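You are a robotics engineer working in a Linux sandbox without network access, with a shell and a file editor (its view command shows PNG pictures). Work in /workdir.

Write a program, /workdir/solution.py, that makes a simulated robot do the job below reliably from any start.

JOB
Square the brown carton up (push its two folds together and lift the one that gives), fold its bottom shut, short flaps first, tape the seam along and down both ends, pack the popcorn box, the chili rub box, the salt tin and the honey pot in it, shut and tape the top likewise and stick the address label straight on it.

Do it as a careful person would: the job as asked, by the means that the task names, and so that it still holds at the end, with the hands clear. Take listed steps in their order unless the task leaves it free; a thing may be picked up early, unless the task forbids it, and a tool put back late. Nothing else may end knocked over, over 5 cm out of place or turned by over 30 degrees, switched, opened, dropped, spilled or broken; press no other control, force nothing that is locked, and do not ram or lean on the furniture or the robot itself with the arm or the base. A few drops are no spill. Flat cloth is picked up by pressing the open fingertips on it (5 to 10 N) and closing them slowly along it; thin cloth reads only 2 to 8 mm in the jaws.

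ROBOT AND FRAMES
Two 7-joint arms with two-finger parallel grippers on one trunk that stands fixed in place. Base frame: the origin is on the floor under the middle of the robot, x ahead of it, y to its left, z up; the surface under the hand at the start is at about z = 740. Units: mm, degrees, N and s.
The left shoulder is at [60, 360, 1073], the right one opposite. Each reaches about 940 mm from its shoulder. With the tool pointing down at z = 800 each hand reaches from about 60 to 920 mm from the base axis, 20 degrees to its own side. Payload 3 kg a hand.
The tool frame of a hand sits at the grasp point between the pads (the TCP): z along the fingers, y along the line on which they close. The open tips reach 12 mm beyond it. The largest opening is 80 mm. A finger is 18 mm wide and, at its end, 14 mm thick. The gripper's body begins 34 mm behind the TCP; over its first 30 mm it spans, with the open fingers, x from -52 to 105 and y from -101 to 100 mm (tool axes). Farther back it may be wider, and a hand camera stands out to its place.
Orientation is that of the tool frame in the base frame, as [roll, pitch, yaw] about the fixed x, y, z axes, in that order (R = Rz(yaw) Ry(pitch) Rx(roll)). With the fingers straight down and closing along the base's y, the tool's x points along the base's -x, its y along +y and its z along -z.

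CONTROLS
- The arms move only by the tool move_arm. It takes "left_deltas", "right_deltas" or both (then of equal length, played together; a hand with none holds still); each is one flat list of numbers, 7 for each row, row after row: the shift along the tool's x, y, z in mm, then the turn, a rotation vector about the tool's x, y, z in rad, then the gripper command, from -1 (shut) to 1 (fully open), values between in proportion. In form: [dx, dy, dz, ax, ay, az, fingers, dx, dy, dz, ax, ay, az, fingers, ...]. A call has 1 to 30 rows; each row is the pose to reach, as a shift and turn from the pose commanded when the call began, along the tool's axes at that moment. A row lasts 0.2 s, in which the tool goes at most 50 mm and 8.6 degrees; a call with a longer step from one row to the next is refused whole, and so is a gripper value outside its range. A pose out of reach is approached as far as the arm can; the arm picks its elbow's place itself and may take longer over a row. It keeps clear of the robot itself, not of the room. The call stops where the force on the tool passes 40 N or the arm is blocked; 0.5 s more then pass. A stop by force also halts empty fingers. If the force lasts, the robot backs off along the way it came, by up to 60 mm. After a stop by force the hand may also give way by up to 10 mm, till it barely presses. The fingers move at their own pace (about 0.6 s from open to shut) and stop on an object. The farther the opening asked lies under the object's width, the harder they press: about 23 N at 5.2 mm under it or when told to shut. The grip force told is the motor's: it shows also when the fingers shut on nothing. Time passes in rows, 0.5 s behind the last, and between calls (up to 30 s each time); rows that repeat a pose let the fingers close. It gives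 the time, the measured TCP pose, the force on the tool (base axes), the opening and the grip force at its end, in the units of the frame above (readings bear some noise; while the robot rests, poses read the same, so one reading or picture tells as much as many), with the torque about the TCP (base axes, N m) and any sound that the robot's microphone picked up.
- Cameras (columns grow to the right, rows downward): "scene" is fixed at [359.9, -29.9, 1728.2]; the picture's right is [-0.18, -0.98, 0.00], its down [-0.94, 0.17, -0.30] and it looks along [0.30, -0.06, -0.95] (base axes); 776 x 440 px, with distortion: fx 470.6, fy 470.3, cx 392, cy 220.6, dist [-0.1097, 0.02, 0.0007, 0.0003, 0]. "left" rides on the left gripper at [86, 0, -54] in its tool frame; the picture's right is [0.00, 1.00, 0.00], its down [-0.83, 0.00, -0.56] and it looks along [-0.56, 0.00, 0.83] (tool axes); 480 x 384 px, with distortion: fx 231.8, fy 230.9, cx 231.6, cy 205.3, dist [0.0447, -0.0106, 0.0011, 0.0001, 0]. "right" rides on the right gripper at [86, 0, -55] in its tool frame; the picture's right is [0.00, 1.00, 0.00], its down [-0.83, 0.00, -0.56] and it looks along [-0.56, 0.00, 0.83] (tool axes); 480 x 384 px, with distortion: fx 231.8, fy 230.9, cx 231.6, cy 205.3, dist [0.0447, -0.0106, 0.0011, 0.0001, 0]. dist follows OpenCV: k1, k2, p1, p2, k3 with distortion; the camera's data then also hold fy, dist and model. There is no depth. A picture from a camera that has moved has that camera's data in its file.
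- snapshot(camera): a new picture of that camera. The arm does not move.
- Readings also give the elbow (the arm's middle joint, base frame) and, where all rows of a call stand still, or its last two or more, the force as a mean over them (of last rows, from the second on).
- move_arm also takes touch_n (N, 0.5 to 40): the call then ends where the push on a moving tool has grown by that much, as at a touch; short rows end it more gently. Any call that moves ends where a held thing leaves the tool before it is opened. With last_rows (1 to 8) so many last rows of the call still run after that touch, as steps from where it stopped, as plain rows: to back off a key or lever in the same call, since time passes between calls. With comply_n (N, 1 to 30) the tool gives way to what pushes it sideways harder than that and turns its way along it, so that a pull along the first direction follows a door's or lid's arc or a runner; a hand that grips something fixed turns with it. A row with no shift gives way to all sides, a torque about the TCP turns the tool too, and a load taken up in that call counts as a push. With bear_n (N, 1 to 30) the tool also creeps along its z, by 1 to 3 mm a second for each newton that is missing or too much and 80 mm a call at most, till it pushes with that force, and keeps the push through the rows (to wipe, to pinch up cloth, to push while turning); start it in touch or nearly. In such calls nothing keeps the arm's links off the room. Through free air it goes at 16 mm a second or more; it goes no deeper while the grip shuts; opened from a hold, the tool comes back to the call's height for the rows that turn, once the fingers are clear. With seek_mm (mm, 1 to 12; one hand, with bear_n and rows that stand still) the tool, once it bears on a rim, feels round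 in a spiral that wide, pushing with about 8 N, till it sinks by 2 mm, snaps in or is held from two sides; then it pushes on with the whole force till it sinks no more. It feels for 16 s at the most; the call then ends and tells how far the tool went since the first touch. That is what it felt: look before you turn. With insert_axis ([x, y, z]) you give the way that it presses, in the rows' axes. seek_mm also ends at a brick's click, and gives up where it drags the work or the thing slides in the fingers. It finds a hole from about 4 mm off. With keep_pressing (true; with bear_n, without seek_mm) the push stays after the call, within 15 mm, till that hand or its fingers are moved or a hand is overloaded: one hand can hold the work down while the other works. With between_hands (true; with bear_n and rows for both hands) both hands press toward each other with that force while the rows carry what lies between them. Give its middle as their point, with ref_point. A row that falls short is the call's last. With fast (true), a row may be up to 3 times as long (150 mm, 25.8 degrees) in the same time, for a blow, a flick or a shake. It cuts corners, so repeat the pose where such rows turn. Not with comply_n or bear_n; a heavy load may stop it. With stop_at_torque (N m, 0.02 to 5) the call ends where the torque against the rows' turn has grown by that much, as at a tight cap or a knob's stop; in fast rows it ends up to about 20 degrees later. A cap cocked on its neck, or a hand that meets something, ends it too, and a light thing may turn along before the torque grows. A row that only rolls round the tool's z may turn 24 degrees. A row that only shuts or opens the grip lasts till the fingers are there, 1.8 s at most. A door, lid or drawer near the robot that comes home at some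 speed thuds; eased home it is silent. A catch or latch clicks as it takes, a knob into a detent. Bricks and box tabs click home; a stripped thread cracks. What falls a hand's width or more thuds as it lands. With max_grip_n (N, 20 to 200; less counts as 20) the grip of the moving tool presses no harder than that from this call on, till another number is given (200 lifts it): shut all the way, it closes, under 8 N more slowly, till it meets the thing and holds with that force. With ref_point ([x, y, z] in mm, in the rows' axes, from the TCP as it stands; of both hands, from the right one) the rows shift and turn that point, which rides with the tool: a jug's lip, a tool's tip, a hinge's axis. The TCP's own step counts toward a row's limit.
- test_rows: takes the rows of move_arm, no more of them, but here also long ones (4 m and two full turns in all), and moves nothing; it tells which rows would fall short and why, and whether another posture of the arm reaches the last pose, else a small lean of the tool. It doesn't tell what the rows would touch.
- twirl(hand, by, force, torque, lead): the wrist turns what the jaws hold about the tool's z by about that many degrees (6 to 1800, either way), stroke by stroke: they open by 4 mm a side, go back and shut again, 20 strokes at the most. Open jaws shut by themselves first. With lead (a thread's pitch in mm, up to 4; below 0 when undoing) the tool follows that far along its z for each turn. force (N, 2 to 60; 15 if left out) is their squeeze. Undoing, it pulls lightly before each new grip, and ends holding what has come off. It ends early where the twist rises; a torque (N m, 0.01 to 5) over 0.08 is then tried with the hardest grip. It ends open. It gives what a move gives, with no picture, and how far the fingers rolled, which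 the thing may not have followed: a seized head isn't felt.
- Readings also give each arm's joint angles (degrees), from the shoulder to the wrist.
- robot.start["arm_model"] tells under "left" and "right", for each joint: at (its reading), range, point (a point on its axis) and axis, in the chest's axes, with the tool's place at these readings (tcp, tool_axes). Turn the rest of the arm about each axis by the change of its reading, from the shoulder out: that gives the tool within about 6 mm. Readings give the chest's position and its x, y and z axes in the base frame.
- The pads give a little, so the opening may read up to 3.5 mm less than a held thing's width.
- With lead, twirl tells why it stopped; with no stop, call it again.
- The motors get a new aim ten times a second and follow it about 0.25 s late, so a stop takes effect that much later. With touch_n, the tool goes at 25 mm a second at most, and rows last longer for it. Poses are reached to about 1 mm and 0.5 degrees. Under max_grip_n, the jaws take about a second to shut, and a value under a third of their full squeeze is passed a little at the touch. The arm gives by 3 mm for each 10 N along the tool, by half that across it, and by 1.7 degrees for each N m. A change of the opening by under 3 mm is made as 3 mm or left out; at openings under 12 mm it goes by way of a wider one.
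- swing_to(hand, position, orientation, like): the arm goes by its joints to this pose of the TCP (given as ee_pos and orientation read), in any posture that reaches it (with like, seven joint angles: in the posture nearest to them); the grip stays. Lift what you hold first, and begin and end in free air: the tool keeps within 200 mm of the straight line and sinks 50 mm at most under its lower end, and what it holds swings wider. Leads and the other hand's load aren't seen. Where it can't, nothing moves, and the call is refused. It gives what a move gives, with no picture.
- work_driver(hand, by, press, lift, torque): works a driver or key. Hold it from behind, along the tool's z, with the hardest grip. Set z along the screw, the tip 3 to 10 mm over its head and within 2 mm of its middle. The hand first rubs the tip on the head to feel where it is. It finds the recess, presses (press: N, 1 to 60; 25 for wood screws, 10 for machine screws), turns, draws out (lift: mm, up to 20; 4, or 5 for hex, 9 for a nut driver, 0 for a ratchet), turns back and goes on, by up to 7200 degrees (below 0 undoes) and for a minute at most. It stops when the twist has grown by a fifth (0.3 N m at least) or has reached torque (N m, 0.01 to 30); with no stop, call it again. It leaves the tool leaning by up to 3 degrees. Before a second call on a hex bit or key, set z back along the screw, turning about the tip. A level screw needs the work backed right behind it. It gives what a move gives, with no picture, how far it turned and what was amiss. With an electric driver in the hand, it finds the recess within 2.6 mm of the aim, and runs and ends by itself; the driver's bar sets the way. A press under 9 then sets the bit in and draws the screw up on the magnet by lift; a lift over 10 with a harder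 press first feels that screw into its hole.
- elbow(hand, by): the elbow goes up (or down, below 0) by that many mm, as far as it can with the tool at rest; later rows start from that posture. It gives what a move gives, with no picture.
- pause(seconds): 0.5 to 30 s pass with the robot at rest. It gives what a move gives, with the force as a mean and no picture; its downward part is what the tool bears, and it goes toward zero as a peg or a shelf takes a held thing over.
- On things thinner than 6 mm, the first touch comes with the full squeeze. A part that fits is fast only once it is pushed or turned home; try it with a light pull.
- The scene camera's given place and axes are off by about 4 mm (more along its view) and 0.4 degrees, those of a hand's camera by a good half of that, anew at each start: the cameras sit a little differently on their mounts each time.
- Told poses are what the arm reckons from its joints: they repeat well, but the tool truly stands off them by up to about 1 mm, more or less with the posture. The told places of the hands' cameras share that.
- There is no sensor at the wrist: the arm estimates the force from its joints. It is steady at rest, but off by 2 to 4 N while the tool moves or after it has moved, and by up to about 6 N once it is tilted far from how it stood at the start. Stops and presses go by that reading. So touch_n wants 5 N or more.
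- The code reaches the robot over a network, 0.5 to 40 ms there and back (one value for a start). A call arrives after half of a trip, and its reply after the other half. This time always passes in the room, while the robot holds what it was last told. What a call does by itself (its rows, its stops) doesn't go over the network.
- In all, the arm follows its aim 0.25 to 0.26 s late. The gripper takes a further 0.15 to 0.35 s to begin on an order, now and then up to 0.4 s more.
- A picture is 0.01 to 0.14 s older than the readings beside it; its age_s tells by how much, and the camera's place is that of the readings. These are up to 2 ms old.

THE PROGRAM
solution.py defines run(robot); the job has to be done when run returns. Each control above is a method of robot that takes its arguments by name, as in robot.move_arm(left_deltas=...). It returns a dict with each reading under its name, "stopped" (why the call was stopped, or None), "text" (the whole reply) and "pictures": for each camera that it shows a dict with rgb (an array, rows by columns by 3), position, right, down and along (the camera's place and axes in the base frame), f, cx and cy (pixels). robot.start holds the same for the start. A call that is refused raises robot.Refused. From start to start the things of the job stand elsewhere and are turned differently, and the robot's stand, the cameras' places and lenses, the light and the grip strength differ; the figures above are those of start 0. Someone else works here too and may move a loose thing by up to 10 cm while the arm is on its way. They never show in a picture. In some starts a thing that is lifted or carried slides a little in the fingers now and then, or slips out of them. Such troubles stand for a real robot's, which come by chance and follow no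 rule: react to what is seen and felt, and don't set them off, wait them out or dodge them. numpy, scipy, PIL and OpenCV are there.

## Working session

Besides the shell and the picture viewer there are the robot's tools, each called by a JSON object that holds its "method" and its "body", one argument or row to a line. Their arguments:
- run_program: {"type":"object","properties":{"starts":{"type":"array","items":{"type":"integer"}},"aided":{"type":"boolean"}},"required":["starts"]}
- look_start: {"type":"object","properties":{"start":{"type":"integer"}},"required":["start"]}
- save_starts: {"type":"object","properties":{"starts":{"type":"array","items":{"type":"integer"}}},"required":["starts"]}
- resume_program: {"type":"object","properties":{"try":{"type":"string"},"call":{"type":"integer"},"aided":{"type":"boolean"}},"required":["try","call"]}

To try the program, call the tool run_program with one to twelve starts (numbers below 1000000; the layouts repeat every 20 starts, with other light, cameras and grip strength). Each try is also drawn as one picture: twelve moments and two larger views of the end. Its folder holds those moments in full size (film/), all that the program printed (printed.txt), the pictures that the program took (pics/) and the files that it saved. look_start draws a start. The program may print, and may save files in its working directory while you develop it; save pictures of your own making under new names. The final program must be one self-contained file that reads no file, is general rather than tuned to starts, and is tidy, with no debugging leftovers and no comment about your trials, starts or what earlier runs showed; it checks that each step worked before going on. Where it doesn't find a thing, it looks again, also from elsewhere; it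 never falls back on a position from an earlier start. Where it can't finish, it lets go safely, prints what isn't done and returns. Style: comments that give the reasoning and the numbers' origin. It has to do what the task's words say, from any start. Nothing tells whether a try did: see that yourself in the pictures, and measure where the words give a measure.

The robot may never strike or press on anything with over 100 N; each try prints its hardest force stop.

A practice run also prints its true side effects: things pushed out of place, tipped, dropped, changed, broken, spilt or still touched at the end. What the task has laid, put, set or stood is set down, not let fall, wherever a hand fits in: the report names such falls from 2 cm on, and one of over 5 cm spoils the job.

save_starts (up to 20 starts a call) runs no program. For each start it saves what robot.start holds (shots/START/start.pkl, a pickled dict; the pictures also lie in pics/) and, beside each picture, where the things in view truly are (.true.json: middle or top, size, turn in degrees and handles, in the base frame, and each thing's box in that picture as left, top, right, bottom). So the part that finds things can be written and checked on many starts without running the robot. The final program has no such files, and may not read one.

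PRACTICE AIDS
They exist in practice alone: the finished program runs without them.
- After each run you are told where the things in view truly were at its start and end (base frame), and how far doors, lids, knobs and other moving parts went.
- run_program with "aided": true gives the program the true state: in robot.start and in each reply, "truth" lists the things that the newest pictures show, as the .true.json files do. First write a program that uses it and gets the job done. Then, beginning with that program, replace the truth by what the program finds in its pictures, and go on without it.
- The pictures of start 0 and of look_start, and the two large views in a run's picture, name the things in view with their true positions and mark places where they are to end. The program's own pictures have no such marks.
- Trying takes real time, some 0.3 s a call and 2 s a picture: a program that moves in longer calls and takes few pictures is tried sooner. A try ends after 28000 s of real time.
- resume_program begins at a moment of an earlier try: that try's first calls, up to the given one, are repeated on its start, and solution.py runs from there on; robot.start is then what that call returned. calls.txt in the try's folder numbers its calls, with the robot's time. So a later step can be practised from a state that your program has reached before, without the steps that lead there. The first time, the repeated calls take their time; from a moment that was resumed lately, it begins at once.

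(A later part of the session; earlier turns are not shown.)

```bash
cd /workdir && wc -l src/*.py && cat mk.sh
```

```text
  216 src/a_base.py
  427 src/b_see.py
   23 src/b_stub.py
  770 src/c_job.py
 1436 total
#!/bin/bash
# mk.sh truth|dev|final [extra.py]
cd /workdir
B=src/b_see.py; [ -f $B ] || B=src/b_stub.py
cat src/a_base.py $B src/c_job.py > solution.py
[ "$1" = final ] && exit 0
[ "$1" = truth ] && echo "USE_TRUTH = True" >> solution.py
[ -n "$2" ] && cat $2 >> solution.py
cat devtail.py >> solution.py
python -c "import ast;ast.parse(open('solution.py').read())"
```

```bash
cd /workdir && cat src/a_base.py
```

```text
"""Sets up the brown carton, packs it, tapes it shut and labels it.

The way through the job follows from how the things behave:
- The flat carton opens only when its folds are pushed together while one of them is lifted.
- Creases spring back by 50 to 60 degrees, but creep when they are held. So walls and short flaps
  are bent well past their place and held there, and one hand holds the long flaps down while the
  other one tapes.
- The carton is light and slides easily. It is worked on from two sides at once, and it is moved
  to wherever both arms reach for the next step.

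Everything is found by laying a model of its edges on the hand cameras' pictures. The sizes in the
models are measured on the things themselves. Each step checks its result by sight, feel or sound;
after a failure the hands let go, look again and repeat the step. Units: mm, degrees, N and s.
"""
import re
from collections import namedtuple
from contextlib import suppress
from copy import copy
from functools import partial
from itertools import cycle, product

import cv2
import numpy as np
from scipy.ndimage import map_coordinates
from scipy.spatial.transform import Rotation, Slerp

# ---------------------------------------------------------------------------- geometry
HANDS = ("left", "right")
X, Y, Z = np.eye(3)
TABLE = 740.0  # the surface under the hands, from the job's description


def cs(angle):
    return np.cos(np.radians(angle))


def sn(angle):
    return np.sin(np.radians(angle))


def level(heading):
    """The level unit vector with this heading."""
    return np.array([cs(heading), sn(heading), 0.0])


def point(xy, z):
    return np.array([xy[0], xy[1], z], float)


def unit(v):
    return np.asarray(v, float) / np.linalg.norm(v)


def turned(axis, angle):
    """The matrix of a turn about this axis."""
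    return Rotation.from_rotvec(unit(axis) * np.radians(angle)).as_matrix()


def frame(z, x):
    """Tool axes with the fingers along z and the camera's side as near to x as can be."""
    z = unit(z)
    x = unit(x - z * (x @ z))
    return np.column_stack([x, np.cross(z, x), z])


def leaning(side, lean):
    """Fingers down, the wrist leaning by `lean` toward `side`, the camera on that side."""
    return frame(-side * sn(lean) - Z * cs(lean), side * cs(lean) - Z * sn(lean))


def reaching(heading, lean):
    """Fingers down and, by `lean`, toward the heading; the camera on that side."""
    return leaning(level(heading), -lean)


def placed(feature, where, axes):
    """The tool pose that brings `feature` (tool frame) to `where`."""
    return where - axes @ np.asarray(feature, float), axes


def sides(left):
    """Each hand with the side that it works from."""
    return (("left", left), ("right", -left))


# Places on the hand. The tips are 12 mm beyond the TCP and a finger is 18 mm wide; the outer edge
# is the one on the camera's side.
TIP = (0, 0, 12)
INNER_EDGE = (-9, 0, 12)
OUTER_EDGE = (9, 0, 12)
DOWN = leaning(-X, 0)


class Trouble(Exception):
    """A step did not go as it should."""


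class OutOfReach(Trouble):
    """The hand has gone only as far as the arm can."""


def check(holds, otherwise):
    if not holds:
        raise Trouble(otherwise)


# ---------------------------------------------------------------------------- moving
class Arms:
    """Moves the hands through poses (position, axes) in the base frame. `aim` is the commanded
    pose, from which the rows of a call count; a hand that presses on something stands off it."""

    def __init__(self, robot):
        self.robot, self.now = robot, robot.start
        self.aim = {hand: self.pose(hand) for hand in HANDS}
        self.opening = {hand: 80.0 for hand in HANDS}
        self.sounds = []

    def pose(self, hand):
        axes = Rotation.from_euler("xyz", self.now[hand + "_orientation"], degrees=True)
        return np.array(self.now[hand + "_ee_pos"], float), axes.as_matrix()

    def force(self, hand):
        return np.array(self.now[hand + "_force"], float)

    def width(self, hand):
        return self.now[hand + "_width"]

    def joints(self, hand):
        return np.array(self.now[hand + "_joint angles"], float)

    def go(self, *stations, step=45, turn=8, rows=1, jaws=None, **options):
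        """Straight lines through stations ({hand: pose}), by at most `step` mm and `turn` degrees
        a row (the robot allows 50 and 8.6) and in at least `rows` rows to each. Returns whether a
        touch that was asked for ended the move."""
        self.opening.update(jaws or {})
        paths = {hand: [] for station in stations for hand in station}
        at = {hand: self.aim[hand] for hand in paths}
        for station in stations:
            count = rows
            for hand, (p, axes) in station.items():
                angle = np.degrees(Rotation.from_matrix(at[hand][1].T @ axes).magnitude())
                need = max(np.linalg.norm(p - at[hand][0]) / step, angle / turn)
                count = max(count, int(np.ceil(need)))
            for hand, (p0, axes0) in at.items():
                p1, axes1 = at[hand] = station.get(hand, at[hand])
                between = Slerp([0, 1], Rotation.from_matrix([axes0, axes1]))
                paths[hand] += [(p0 + (p1 - p0) * k, between(k).as_matrix())
                                for k in np.linspace(0, 1, count + 1)[1:]]
        total = len(next(iter(paths.values())))
        return any(self.play({hand: path[first:first + 30] for hand, path in paths.items()}, options)
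                   for first in range(0, total, 30))

    def call(self, control, **arguments):
        """Keeps the readings of the reply, and the words for what the microphone picked up."""
        try:
            self.now = getattr(self.robot, control)(**arguments)
        except self.robot.Refused as refusal:
            raise Trouble(f"{control} was refused: {refusal}") from None
        self.sounds += re.findall(r"\w+", " ".join(re.findall("heard:(.*)", self.now["text"])))

    def play(self, paths, options):
        """One call of move_arm. Any stop but a touch that was asked for is Trouble."""
        deltas = {}
        for hand, path in paths.items():
            p0, axes0 = self.aim[hand]
            deltas[hand + "_deltas"] = [
                float(value) for p, axes in path
                for value in (*axes0.T @ (p - p0), *Rotation.from_matrix(axes0.T @ axes).as_rotvec(),
                              self.opening[hand] / 40 - 1)]
        self.call("move_arm", **deltas, **options)
        stopped = self.now["stopped"]
        if not stopped and "out of reach" not in self.now["text"]:
            self.aim.update({hand: path[-1] for hand, path in paths.items()})
            return False
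        self.settle()
        if not stopped:
            raise OutOfReach("a pose is out of reach")
        check("as much as was asked" in stopped, stopped)
        return True

    def settle(self):
        """After a stop the robot's aim is where it stands, no longer where it was sent."""
        self.aim = {hand: self.pose(hand) for hand in HANDS}

    def shift(self, **by):
        self.go({hand: (self.aim[hand][0] + d, self.aim[hand][1]) for hand, d in by.items()}, step=30)

    def grip(self, hand, opening):
        """Returns the width that the jaws come to. Five rows cover their delay and their travel."""
        self.go({hand: self.aim[hand]}, rows=5, jaws={hand: opening})
        return self.width(hand)

    def wait(self, seconds):
        self.call("pause", seconds=seconds)

    def swing(self, hand, pose, like):
        """Goes to the pose by the joints, ending in the posture nearest to `like`."""
        orientation = Rotation.from_matrix(pose[1]).as_euler("xyz", degrees=True)
        self.call("swing_to", hand=hand, position=pose[0].tolist(), orientation=orientation.tolist(),
                  like=[float(angle) for angle in like])
        self.aim[hand] = pose
        if self.now["stopped"]:
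            self.settle()
            raise Trouble("the swing was stopped: " + self.now["stopped"])

    def feel(self, station, depths, push, enough):
        """Goes on through station(depth) till push() has grown by `enough` since the first
        depth, which is to be in free air. Returns that depth, or None if nothing resisted.
        Unlike a stop by touch_n, this leaves the push on, also that of the other hand."""
        self.go(station(depths[0]), step=6)
        free = push()
        for depth in depths[1:]:
            self.go(station(depth), step=3)
            if push() - free >= enough:
                return depth
        return None
```

```bash
cd /workdir && cat src/b_see.py
```

```text
# ---------------------------------------------------------------------------- shapes
Thing = namedtuple("Thing", "xy yaw")
# The carton while it lies on a long wall: the middle of the left fold, the heading from there to
# the right fold, and the angle by which the ring of walls has opened (2 when flat, 90 when square).
Sleeve = namedtuple("Sleeve", "fold yaw ring")
Good = namedtuple("Good", "width depth height form colour")
Lying = namedtuple("Lying", "xy yaw floor good")
GOODS = {"popcorn box": Good(72, 50, 38, "box", "yellow"), "chili rub box": Good(72, 46, 32, "box", "red"),
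         "salt tin": Good(53, 53, 40, "can", "purple"), "honey pot": Good(49, 49, 46, "can", "yellow")}
BOARD, FEEDER = TABLE + 12, TABLE + 75  # the tops of the goods' board and of the label's feeder
CARD = 3.5  # the card's thickness; the walls are 220 and 150 long and 106 high, the flaps 76 wide


class Box(namedtuple("Box", "centre heading skew short_flaps long_flaps bottom_up")):
    """The standing carton, heading along its seam. The angles of its upper flaps, (far, near) and
    (left, right), are 0 upright, 90 shut and below 0 when they hang out."""

    @property
    def rim(self):
        """The height of the long flaps' creases. Bottom up, the carton stands on its top flaps."""
        return TABLE + 106 + (76.5 if self.bottom_up else 1.5)

    def is_at(self, centre, heading):
        return np.linalg.norm(self.centre - centre) < 12 and abs(self.heading - heading) < 4

    def gap(self, xy, overhang=0):
        """How far xy lies outside the walls, or outside long flaps that hang out by `overhang`."""
        local = point(xy - self.centre, 0) @ turned(Z, self.heading)
        return np.linalg.norm(np.maximum(abs(local[:2]) - (110, 75 + overhang), 0))


class Shape(namedtuple("Shape", "points runs swell panels paint")):
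    """An outline in short pieces (middle, run, and half the sheet's thickness along its normal),
    the panels that may hide it (corner and two sides), and points that bear the thing's colour."""

    def join(self, *others):
        return Shape(*map(np.concatenate, zip(self, *others)))

    def painted(self, points):
        return self._replace(paint=np.array(points, float))

    def moved(self, axes, origin):
        panels = self.panels @ axes.T
        panels[:, 0] += origin
        return Shape(self.points @ axes.T + origin, self.runs @ axes.T, self.swell @ axes.T, panels,
                     self.paint @ axes.T + origin)


def grid(xs, ys, zs):
    return np.array(list(product(xs, ys, zs)), float)


def sheets(panels, thickness=0.01, pieces=10):
    """Flat panels, each with its four edges."""
    panels = np.array(panels, float)
    corner, a, b = panels[:, 0], panels[:, 1], panels[:, 2]
    starts, edges = np.stack([corner, corner + a, corner + a + b, corner + b], 1), np.stack([a, b, -a, -b], 1)
    points = starts[:, :, None] + edges[:, :, None] * ((np.arange(pieces) + 0.5) / pieces)[:, None]
    normal = np.cross(a, b)
    swell = normal * thickness / 2 / np.linalg.norm(normal, axis=1, keepdims=True)
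    return Shape(points.reshape(-1, 3), np.repeat(edges.reshape(-1, 3), pieces, 0) / pieces,
                 np.repeat(swell, 4 * pieces, 0), panels, np.zeros((0, 3)))


def line(corners, pieces=1):
    """An edge through the corners that hides nothing."""
    corners = np.array(corners, float)
    runs = np.diff(corners, axis=0) / pieces
    points = (corners[:-1, None] + runs[:, None] * (np.arange(pieces) + 0.5)[:, None]).reshape(-1, 3)
    return Shape(points, np.repeat(runs, pieces, 0), 0 * points + 0.005 * Z, np.zeros((0, 3, 3)), np.zeros((0, 3)))


def circle(radius, step=10):
    return np.array([level(angle) for angle in range(0, 361, step)]) * radius


def sleeve_shape(ring):
    """Origin at the left fold, x along the wall that lies on the table. The flaps stand straight
    out; the short ones are hinged a card's thickness nearer, and 2 mm slots part them all."""
    short, long = 150 * (X * cs(ring) + Z * sn(ring)), 220 * X
    panels, corner = [], point((0, 0), TABLE + 3.5)
    for side, end in ((short, 126), (long, 129.5), (-short, 126), (-long, 129.5)):
        along = unit(side)
        middle = corner + np.cross(along, Y) * CARD / 2
        panels.append((middle - 53 * Y, side, 106 * Y))
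        panels += [(middle + 2 * along + 53 * y, side - 4 * along, (end - 53) * y) for y in (Y, -Y)]
        corner = corner + side
    return sheets(panels, CARD)


def box_shape(rim, skew, left, right, far, near):
    """Origin under the middle, x along the long walls; `skew` is how far it is out of square."""
    short, long = 150 * level(90 + skew), 220 * X
    panels, corner = [], point(-(short + long) / 2, TABLE)
    for side, angle, hinge in zip((long, short, -long, -short), (right, far, left, near), (rim, rim - CARD) * 2):
        along = unit(side)
        inward = np.cross(Z, along)
        middle = corner - inward * CARD / 2
        panels.append((middle, side, Z * (hinge - TABLE)))
        panels.append((point(middle, hinge) + 2 * along, side - 4 * along, 76 * (Z * cs(angle) + inward * sn(angle))))
        corner = corner + side
    return sheets(panels, CARD)


def gun_shape():
    """The tape gun lying on its side: the red handle's top, the red hub and the roll round it.
    Origin at the place to grip, which is as near to the roll as the fingers fit; x toward the head."""
    hub = np.array([74.5, 29.0, 795.0])
    handle = sheets([((-113, -10.3, 783), 128 * X, 20.6 * Y)]).painted(grid((-95, -50, -5), (-7, 0, 7), [783]))
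    return handle.join(line(hub + circle(37)).painted(hub + circle(26, 40)), line(hub + circle(54)))


def good_shape(good, floor):
    """y along its width, where the jaws are to close. A "roll" is a can on its side."""
    half = np.array([good.depth, good.width, good.height]) / 2
    middle = Z * (floor + half[2])
    if good.form == "can":
        lid = middle + Z * half[2]
        return line(lid + circle(half[0])).painted(lid + circle(0.8 * half[0], 30))
    a, b, up = np.diag(2 * half)
    if good.form == "roll":
        arc = circle(half[0])[:19, [0, 2, 1]]
        ends = [line(middle + side * b / 2 + arc) for side in (1, -1)]
        paint = middle + grid((-0.8, 0, 0.8), (-0.8, 0, 0.8), [0]) * half
        return sheets([(middle - (a + b) / 2, a, b)]).join(*ends).painted(paint)
    foot = middle - half
    walls = sheets([(foot, a, up), (foot + b, a, up), (foot, b, up), (foot + a, b, up)], pieces=4)
    paint = middle + grid((-1, 1), (-1, -0.4, 0.4, 1), (-1, 1)) * (half - 3)  # the print is in the middle
    return sheets([(foot + up, a, b)]).join(walls).painted(paint)


def tipped(good):
    """The good lying on its side."""
    if good.form == "box":
        return good._replace(depth=good.height, height=good.depth)
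    return good._replace(width=good.height, height=good.width, form="roll")


def label_shape(height):
    return sheets([((-57, -38, height), 114 * X, 76 * Y)]).painted(grid((-48, 0, 48), (-32, 0, 32), [height]))


def pads_shape():
    """The black pads of the open fingers as the hand's own camera sees them, in the tool frame."""
    left, right = (line([(7.4, y * 40.5, 10.6), (7.4, y * 50.5, 10.6), (7.4, y * 50.5, -4.7)], 5).join(
        line([(7.4, y * 49.5, -4.7), (-10.2, y * 49.5, -4.7), (-10.2, y * 41, -4.7)], 5)) for y in (1, -1))
    return left.join(right)


# ---------------------------------------------------------------------------- seeing
# Card and table may be equally bright, so edges are sought in brightness and in two colour contrasts:
# a fine one that parts one brown from another, and red against blue. They are mixed from logarithms,
# whose steps do not depend on exposure or colour cast.
TONES = np.array([[1 / 3, 1 / 3, 1 / 3], [3.6, -5, 1.4], [1, 0, -1]], np.float32)
DIRECTIONS = 12
# Hue, its spread and the least saturation of the gun and the chili rub, the popcorn and the honey,
# and the salt tin.
COLOURS = {"red": (4, 13, 0.52), "yellow": (42, 19, 0.66), "purple": (290, 55, 0.25)}


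class View:
    """A picture without its distortion, and how clear an edge of each direction is at each pixel."""

    def __init__(self, picture):
        camera = np.array([[picture["f"], 0, picture["cx"]], [0, picture["fy"], picture["cy"]], [0, 0, 1]])
        rgb, distortion = np.asarray(picture["rgb"], np.float32), np.array(picture["dist"], float)
        self.size = np.array(rgb.shape[1::-1])
        maps = cv2.initUndistortRectifyMap(camera, distortion, None, camera, self.size, cv2.CV_32FC1)
        rgb = cv2.remap(rgb, *maps, cv2.INTER_LINEAR, borderMode=cv2.BORDER_REPLICATE)
        self.eye = np.array(picture["position"], float)
        self.lens = camera @ np.array([picture[axis] for axis in ("right", "down", "along")])
        logs = cv2.GaussianBlur(np.log(rgb + 16), (0, 0), 0.8)
        tones, self.redness = logs @ TONES.T, logs[..., 0] - logs[..., 1]
        slope_x, slope_y = (cv2.Sobel(tones, -1, *order) / 8 for order in ((1, 0), (0, 1)))
        column, row = np.meshgrid(np.arange(-5, 6), np.arange(-5, 6))
        edges = []
        for angle in np.arange(DIRECTIONS) * 180 / DIRECTIONS:
            # Averaging along the edge quiets grain and print. Steps saturate from 6 % a pixel on, so
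            # that a faint edge of card counts beside a bold one, and only what stands out is kept.
            c, s = float(cs(angle)), float(sn(angle))
            stroke = np.exp(-((column * c + row * s) / 4.5) ** 2 - ((row * c - column * s) / 0.6) ** 2)
            step = cv2.filter2D(slope_y * c - slope_x * s, -1, stroke / stroke.sum())
            step = np.sqrt(np.einsum("ijk,ijk->ij", step, step))
            step = step / (step + 0.06)
            edges.append(step - cv2.blur(step, (13, 13)))
        self.edges = np.array(edges)
        self.edges[:, (0, -1)] = self.edges[:, :, (0, -1)] = 0
        self.wide_edges = np.array([cv2.dilate(edge, np.ones((3, 3))) for edge in self.edges])
        hue, saturation, value = cv2.split(cv2.cvtColor(cv2.GaussianBlur(rgb, (0, 0), 1.2) / 255, cv2.COLOR_RGB2HSV))
        self.masks = {colour: (abs((hue - middle + 180) % 360 - 180) < spread) & (saturation > least) & (value > 0.1)
                      for colour, (middle, spread, least) in COLOURS.items()}
        self.masks["white"] = (saturation < 0.25) & (value > 0.45)

    def in_frame(self, origin, axes):
        """The same view, taking points of another frame."""
        view = copy(self)
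        view.eye, view.lens = (self.eye - origin) @ axes, self.lens @ axes
        return view

    def pixels(self, points):
        ray = (points - self.eye) @ self.lens.T
        return ray[..., :2] / np.maximum(ray[..., 2:], 1)

    def index(self, pixels):
        column, row = np.moveaxis(np.clip(np.rint(pixels), 0, self.size - 1).astype(int), -1, 0)
        return row, column

    def shows(self, colour, points):
        return self.masks[colour][self.index(self.pixels(points))]

    def shows_tape(self, points, across):
        """The tape is 48 wide and, in light or shade, 10 to 20 % redder than the card beside it."""
        here, left, right = (self.redness[self.index(self.pixels(points + across * aside))] for aside in (0, 48, -48))
        return np.mean(here - (left + right) / 2 > 0.05) > 0.75

    def outline(self, shape):
        """The pieces in sight: their numbers, their offset to the sheet's contour, their run in pixels."""
        normal = np.cross(shape.panels[:, 1], shape.panels[:, 2])
        normal /= np.linalg.norm(normal, axis=1, keepdims=True)
        to_panel = np.linalg.inv(np.stack([shape.panels[:, 1], shape.panels[:, 2], normal], 1))
        local = (np.vstack([shape.points, self.eye]) - shape.panels[:, :1]) @ to_panel
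        there, eye = local[:, :-1], local[:, -1:]
        behind = there[..., 2] * np.sign(eye[..., 2]) < -CARD
        through = there + (eye - there) * (abs(there[..., 2:]) / (abs(there[..., 2:]) + abs(eye[..., 2:]) + 1e-9))
        seen = np.flatnonzero(~(behind & (abs(through[..., :2] - 0.5) < 0.51).all(-1)).any(0))
        # Of the two faces of a thick sheet, the one that bounds it in the picture gives the edge.
        points, runs, swell = shape.points[seen], shape.runs[seen], shape.swell[seen]
        sight = points - self.eye
        side = -np.sign(np.sum(sight * swell, 1) * np.sum(sight * np.cross(runs, swell), 1))
        return seen, swell * side[:, None], self.pixels(points + runs / 2) - self.pixels(points - runs / 2)


def direction(runs):
    return np.rint(np.arctan2(runs[:, 1], runs[:, 0]) / np.pi * DIRECTIONS).astype(int) % DIRECTIONS


def shared_lengths(pixels, runs):
    """The pieces' lengths in the picture. Those within a pixel or two of one line, like the edges
    of a flap that is seen edge on, share its length."""
    lengths = np.linalg.norm(runs, axis=1, keepdims=True) + 1e-9
    along = runs / lengths
    ahead, aside = (axis @ pixels.T - np.sum(axis * pixels, 1, keepdims=True)
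                    for axis in (along, along[:, ::-1] * (-1, 1)))
    half = abs(along @ runs.T) / 2
    overlap = np.maximum(np.minimum(ahead + half, lengths / 2) - np.maximum(ahead - half, -lengths / 2), 0)
    return lengths[:, 0] / np.maximum(1, np.sum(overlap / lengths * np.clip(1.5 - abs(aside) / 2, 0, 1), 1))


class Fit:
    """Lays shape(values) on the edges of some views. The first two values are x and y."""

    def __init__(self, views, shape, colour=None):
        self.views, self.shape, self.colour = views, shape, colour

    def paint(self, shape, shifts=np.zeros((1, 1, 3))):
        """For each shift, the share of the painted points that show the colour."""
        return np.mean([view.shows(self.colour, shape.paint + shifts).mean(1) for view in self.views], axis=0)

    def score(self, values, shifts=np.zeros((1, 1, 3))):
        """For each shift, the outline's length weighted by how clear its edges are. Pieces on no
        edge (under 0.07) count against it."""
        shape, total, length = self.shape(values), np.zeros(len(shifts)), 0
        paint = self.paint(shape, shifts) if self.colour else total.copy()
        hopeful = paint >= paint.max() / 2
        for view in self.views:
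            seen, swell, runs = view.outline(shape)
            lengths = shared_lengths(view.pixels(shape.points[seen] + swell), runs)
            row, column = view.index(view.pixels(shape.points[seen] + swell + shifts[hopeful]))
            total[hopeful] += (view.wide_edges[direction(runs), row, column] - 0.07) @ lengths
            length += lengths.sum()
        return np.where(hopeful, total + 0.3 * paint * length, -np.inf)

    def search(self, values, number, choices, reach=0, step=1):
        """The best of the choices for one of the values, each tried on a grid of places."""
        offsets = np.arange(-reach, reach + step / 2, step)
        shifts = np.stack(np.meshgrid(offsets, offsets, [0]), -1).reshape(-1, 1, 3)
        tries = np.tile(values, (len(choices), 1))
        tries[:, number] = choices
        scores = np.array([self.score(each, shifts) for each in tries])
        best, shift = np.unravel_index(scores.argmax(), scores.shape)
        tries[best, :2] += shifts[shift, 0, :2]
        return tries[best]

    def place(self, values, reach, step, turn, turn_step):
        """The best place and yaw (the third value) on a grid round the given ones."""
        return self.search(values, 2, values[2] + np.arange(-turn, turn + 1, turn_step), reach, step)

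    def refine(self, values, reaches=(4, 3, 2, 2)):
        """Gauss-Newton steps toward the nearest clear edges within so many pixels. Returns the
        values and the support: the share of the outline that lies on an edge."""
        for reach in reaches:
            shape, nudged = self.shape(values), [self.shape(values + d) for d in np.eye(len(values)) * 0.5]
            offsets = np.arange(-reach, reach + 0.1, 0.25)
            normal, gain, found, whole = 0.02 * np.eye(len(values)), 0, 0, 1e-9
            for view in self.views:
                seen, swell, runs = view.outline(shape)
                lengths = np.linalg.norm(runs, axis=1) + 1e-9
                across = runs[:, ::-1] * (-1, 1) / lengths[:, None]
                pixels = view.pixels(shape.points[seen] + swell)
                column, row = np.moveaxis(pixels[:, None] + offsets[:, None] * across[:, None], -1, 0)
                clear = map_coordinates(view.edges, (direction(runs)[:, None] + 0 * row, row, column), order=1)
                gap = offsets[(clear - 0.04 * (offsets / reach) ** 2).argmax(1)]
                on_edge = (clear.max(1) > 0.08) & (abs(gap) < reach)
                weight = lengths * on_edge * np.minimum(clear.max(1), 0.25) / (1 + (2 * gap / reach) ** 2)
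                moves = np.array([view.pixels(each.points[seen] + swell) - pixels for each in nudged])
                slopes = 2 * np.sum(moves * across, 2)
                normal += (slopes * weight) @ slopes.T
                gain += (slopes * weight) @ gap
                found += lengths @ on_edge
                whole += lengths @ ((pixels > 0) & (pixels < view.size)).all(1)
            values = values + np.linalg.solve(normal, gain)
        return values, found / whole


def lying(model):
    """shape(values) for a model on the table: x, y, yaw, and then the model's own values."""
    return lambda values: model(*values[3:]).moved(turned(Z, values[2]), point(values, 0))


class Sight:
    """Finds the things of the job in the hand cameras' pictures, or gives None."""

    def __init__(self, robot, arms):
        self.robot, self.arms = robot, arms
        self.mount_error = {}

    def picture(self, hand):
        return self.robot.snapshot(camera=hand)["pictures"][hand]

    def view(self, hand):
        """A camera sits a few mm off its told place. The first picture with open jaws shows by how
        much, as the pads' place on the hand is known."""
        view, (tcp, axes) = View(self.picture(hand)), self.arms.pose(hand)
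        if hand not in self.mount_error and self.arms.width(hand) > 79:
            fit = Fit([view.in_frame(tcp, axes)], lambda shift: pads_shape().moved(np.eye(3), shift))
            shift, support = fit.refine(fit.place(np.zeros(3), 8, 1, 8, 1))
            if support > 0.9:
                self.mount_error[hand] = shift
        view.eye -= axes @ self.mount_error.get(hand, np.zeros(3))
        return view

    def carton(self, fit, guess, turn, rings, flaps=()):
        """The better of a search near the guess and one 120 mm round it, as far as someone may
        have moved it. The angles are tried one after the other. Many of the carton's edges are
        too faint to see, so a good half of them will do."""
        near, far = fit.place(guess, 16, 4, 9, 3), fit.place(guess, 120, 6, turn, 4)
        fits = []
        for values in [near] + [far] * bool(abs(far - near).max() > 8):
            for reach, step in ((16, 4), (4, 2)):
                values = fit.place(fit.search(values, 3, rings, reach, step), reach, step, step * 2, step / 2)
                for number, angles in enumerate(flaps, 4):
                    values = fit.search(values, number, angles)
            fits.append(fit.refine(values))
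        values, support = max(fits, key=lambda each: fit.score(each[0])[0])
        return values if support > 0.55 else None

    def sleeve(self, views, expected):
        guess = np.array([*expected.fold, expected.yaw, expected.ring], float)
        values = self.carton(Fit(views, lying(sleeve_shape)), guess, 36, range(2, 120, 3))
        return None if values is None else Sleeve(values[:2], *values[2:])

    def box(self, views, expected):
        """Flaps that lie under others, or under tape, are taken to be shut."""
        free = 0 if min(expected.long_flaps) > 80 else 2 if min(expected.long_flaps) > 30 else 4
        shut = (90,) * (4 - free)
        flaps = (*expected.long_flaps, *expected.short_flaps)[:free]
        guess = np.array([*expected.centre, expected.heading, expected.skew, *flaps], float)
        long, short = range(-90, 91, 5), range(-20, 111, 5)
        values = self.carton(Fit(views, lying(lambda *angles: box_shape(expected.rim, *angles, *shut))), guess,
                             20, range(-36, 37, 3), (long, long, short, short)[:free])
        if values is None:
            return None
        flaps = (*values[4:], *shut)
        return Box(values[:2], values[2], values[3], flaps[2:], flaps[:2], expected.bottom_up)

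    def thing(self, views, shape, colour, expected, reach, turn):
        """The best place for a coloured shape, and its merit: 1 if all edges and all the colour are there."""
        fit = Fit(views, lying(lambda: shape), colour)
        values = fit.place(np.array([*expected.xy, expected.yaw], float), reach, 4, turn, 5)
        values, support = fit.refine(fit.place(values, 4, 1, min(turn, 4), 1), (3, 2, 2))
        merit = 0.7 * support + 0.3 * fit.paint(fit.shape(values))[0]
        return Thing(values[:2], values[2] if turn else expected.yaw), merit

    def gun(self, views, expected):
        """Near where it is expected, or else, as after a fall, farther off and turned any way."""
        for reach, turn in ((140, 30), (260, 180)):
            gun, merit = self.thing(views, gun_shape(), "red", expected, reach, turn)
            if merit > 0.78:
                return gun
        return None

    def gun_sag(self):
        """By how many degrees the held gun's head has sunk about the line on which the jaws close.
        The camera looks down on the handle's tail, whose sides it sees as those of a rounded bar."""
        view = self.view("right").in_frame(*self.arms.pose("right"))

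        def clearness(sag, shift):
            axes = turned(Y, sag)
            half = 12.9 / np.sqrt(1 - (17.5 / (view.eye @ axes[:, 2])) ** 2)
            tail = np.linspace(45, 90 - 2.2 * sag, 30)
            edges = (view.pixels(grid(tail, [shift + y], [0]) @ axes.T) for y in (half, -half))
            return sum(view.edges[(direction(edge[-1:] - edge[:1]), *view.index(edge))].mean() for edge in edges)

        return max(product(np.arange(-3, 19, 0.25), np.arange(-1.5, 1.6, 0.25)), key=lambda each: clearness(*each))[0]

    def good(self, views, name, expected, reach):
        """On the board or the table, upright or on its side: the more usual way wins a tie."""
        found = []
        for doubt, good, floor in ((0, GOODS[name], BOARD), (0.03, GOODS[name], TABLE),
                                   (0.05, tipped(GOODS[name]), BOARD), (0.08, tipped(GOODS[name]), TABLE)):
            turn = 0 if good.form == "can" else 90
            thing, merit = self.thing(views, good_shape(good, floor), good.colour, expected, reach, turn)
            found.append((merit - doubt, Lying(*thing, floor, good)))
        merit, best = max(found, key=lambda each: each[0])
        return best if merit > 0.72 else None

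    def still_there(self, views, expected):
        """The fingers hide some of it, so it only has to fit there about as well as anywhere near."""
        shape = good_shape(expected.good, expected.floor)
        here, elsewhere = (self.thing(views, shape, expected.good.colour, expected, reach, 0)[1] for reach in (0, 60))
        return here > max(0.6, elsewhere - 0.07)

    def label(self, views, expected, height):
        label, merit = self.thing(views, label_shape(height), "white", expected, 140, 35)
        return label if merit > 0.78 else None
```

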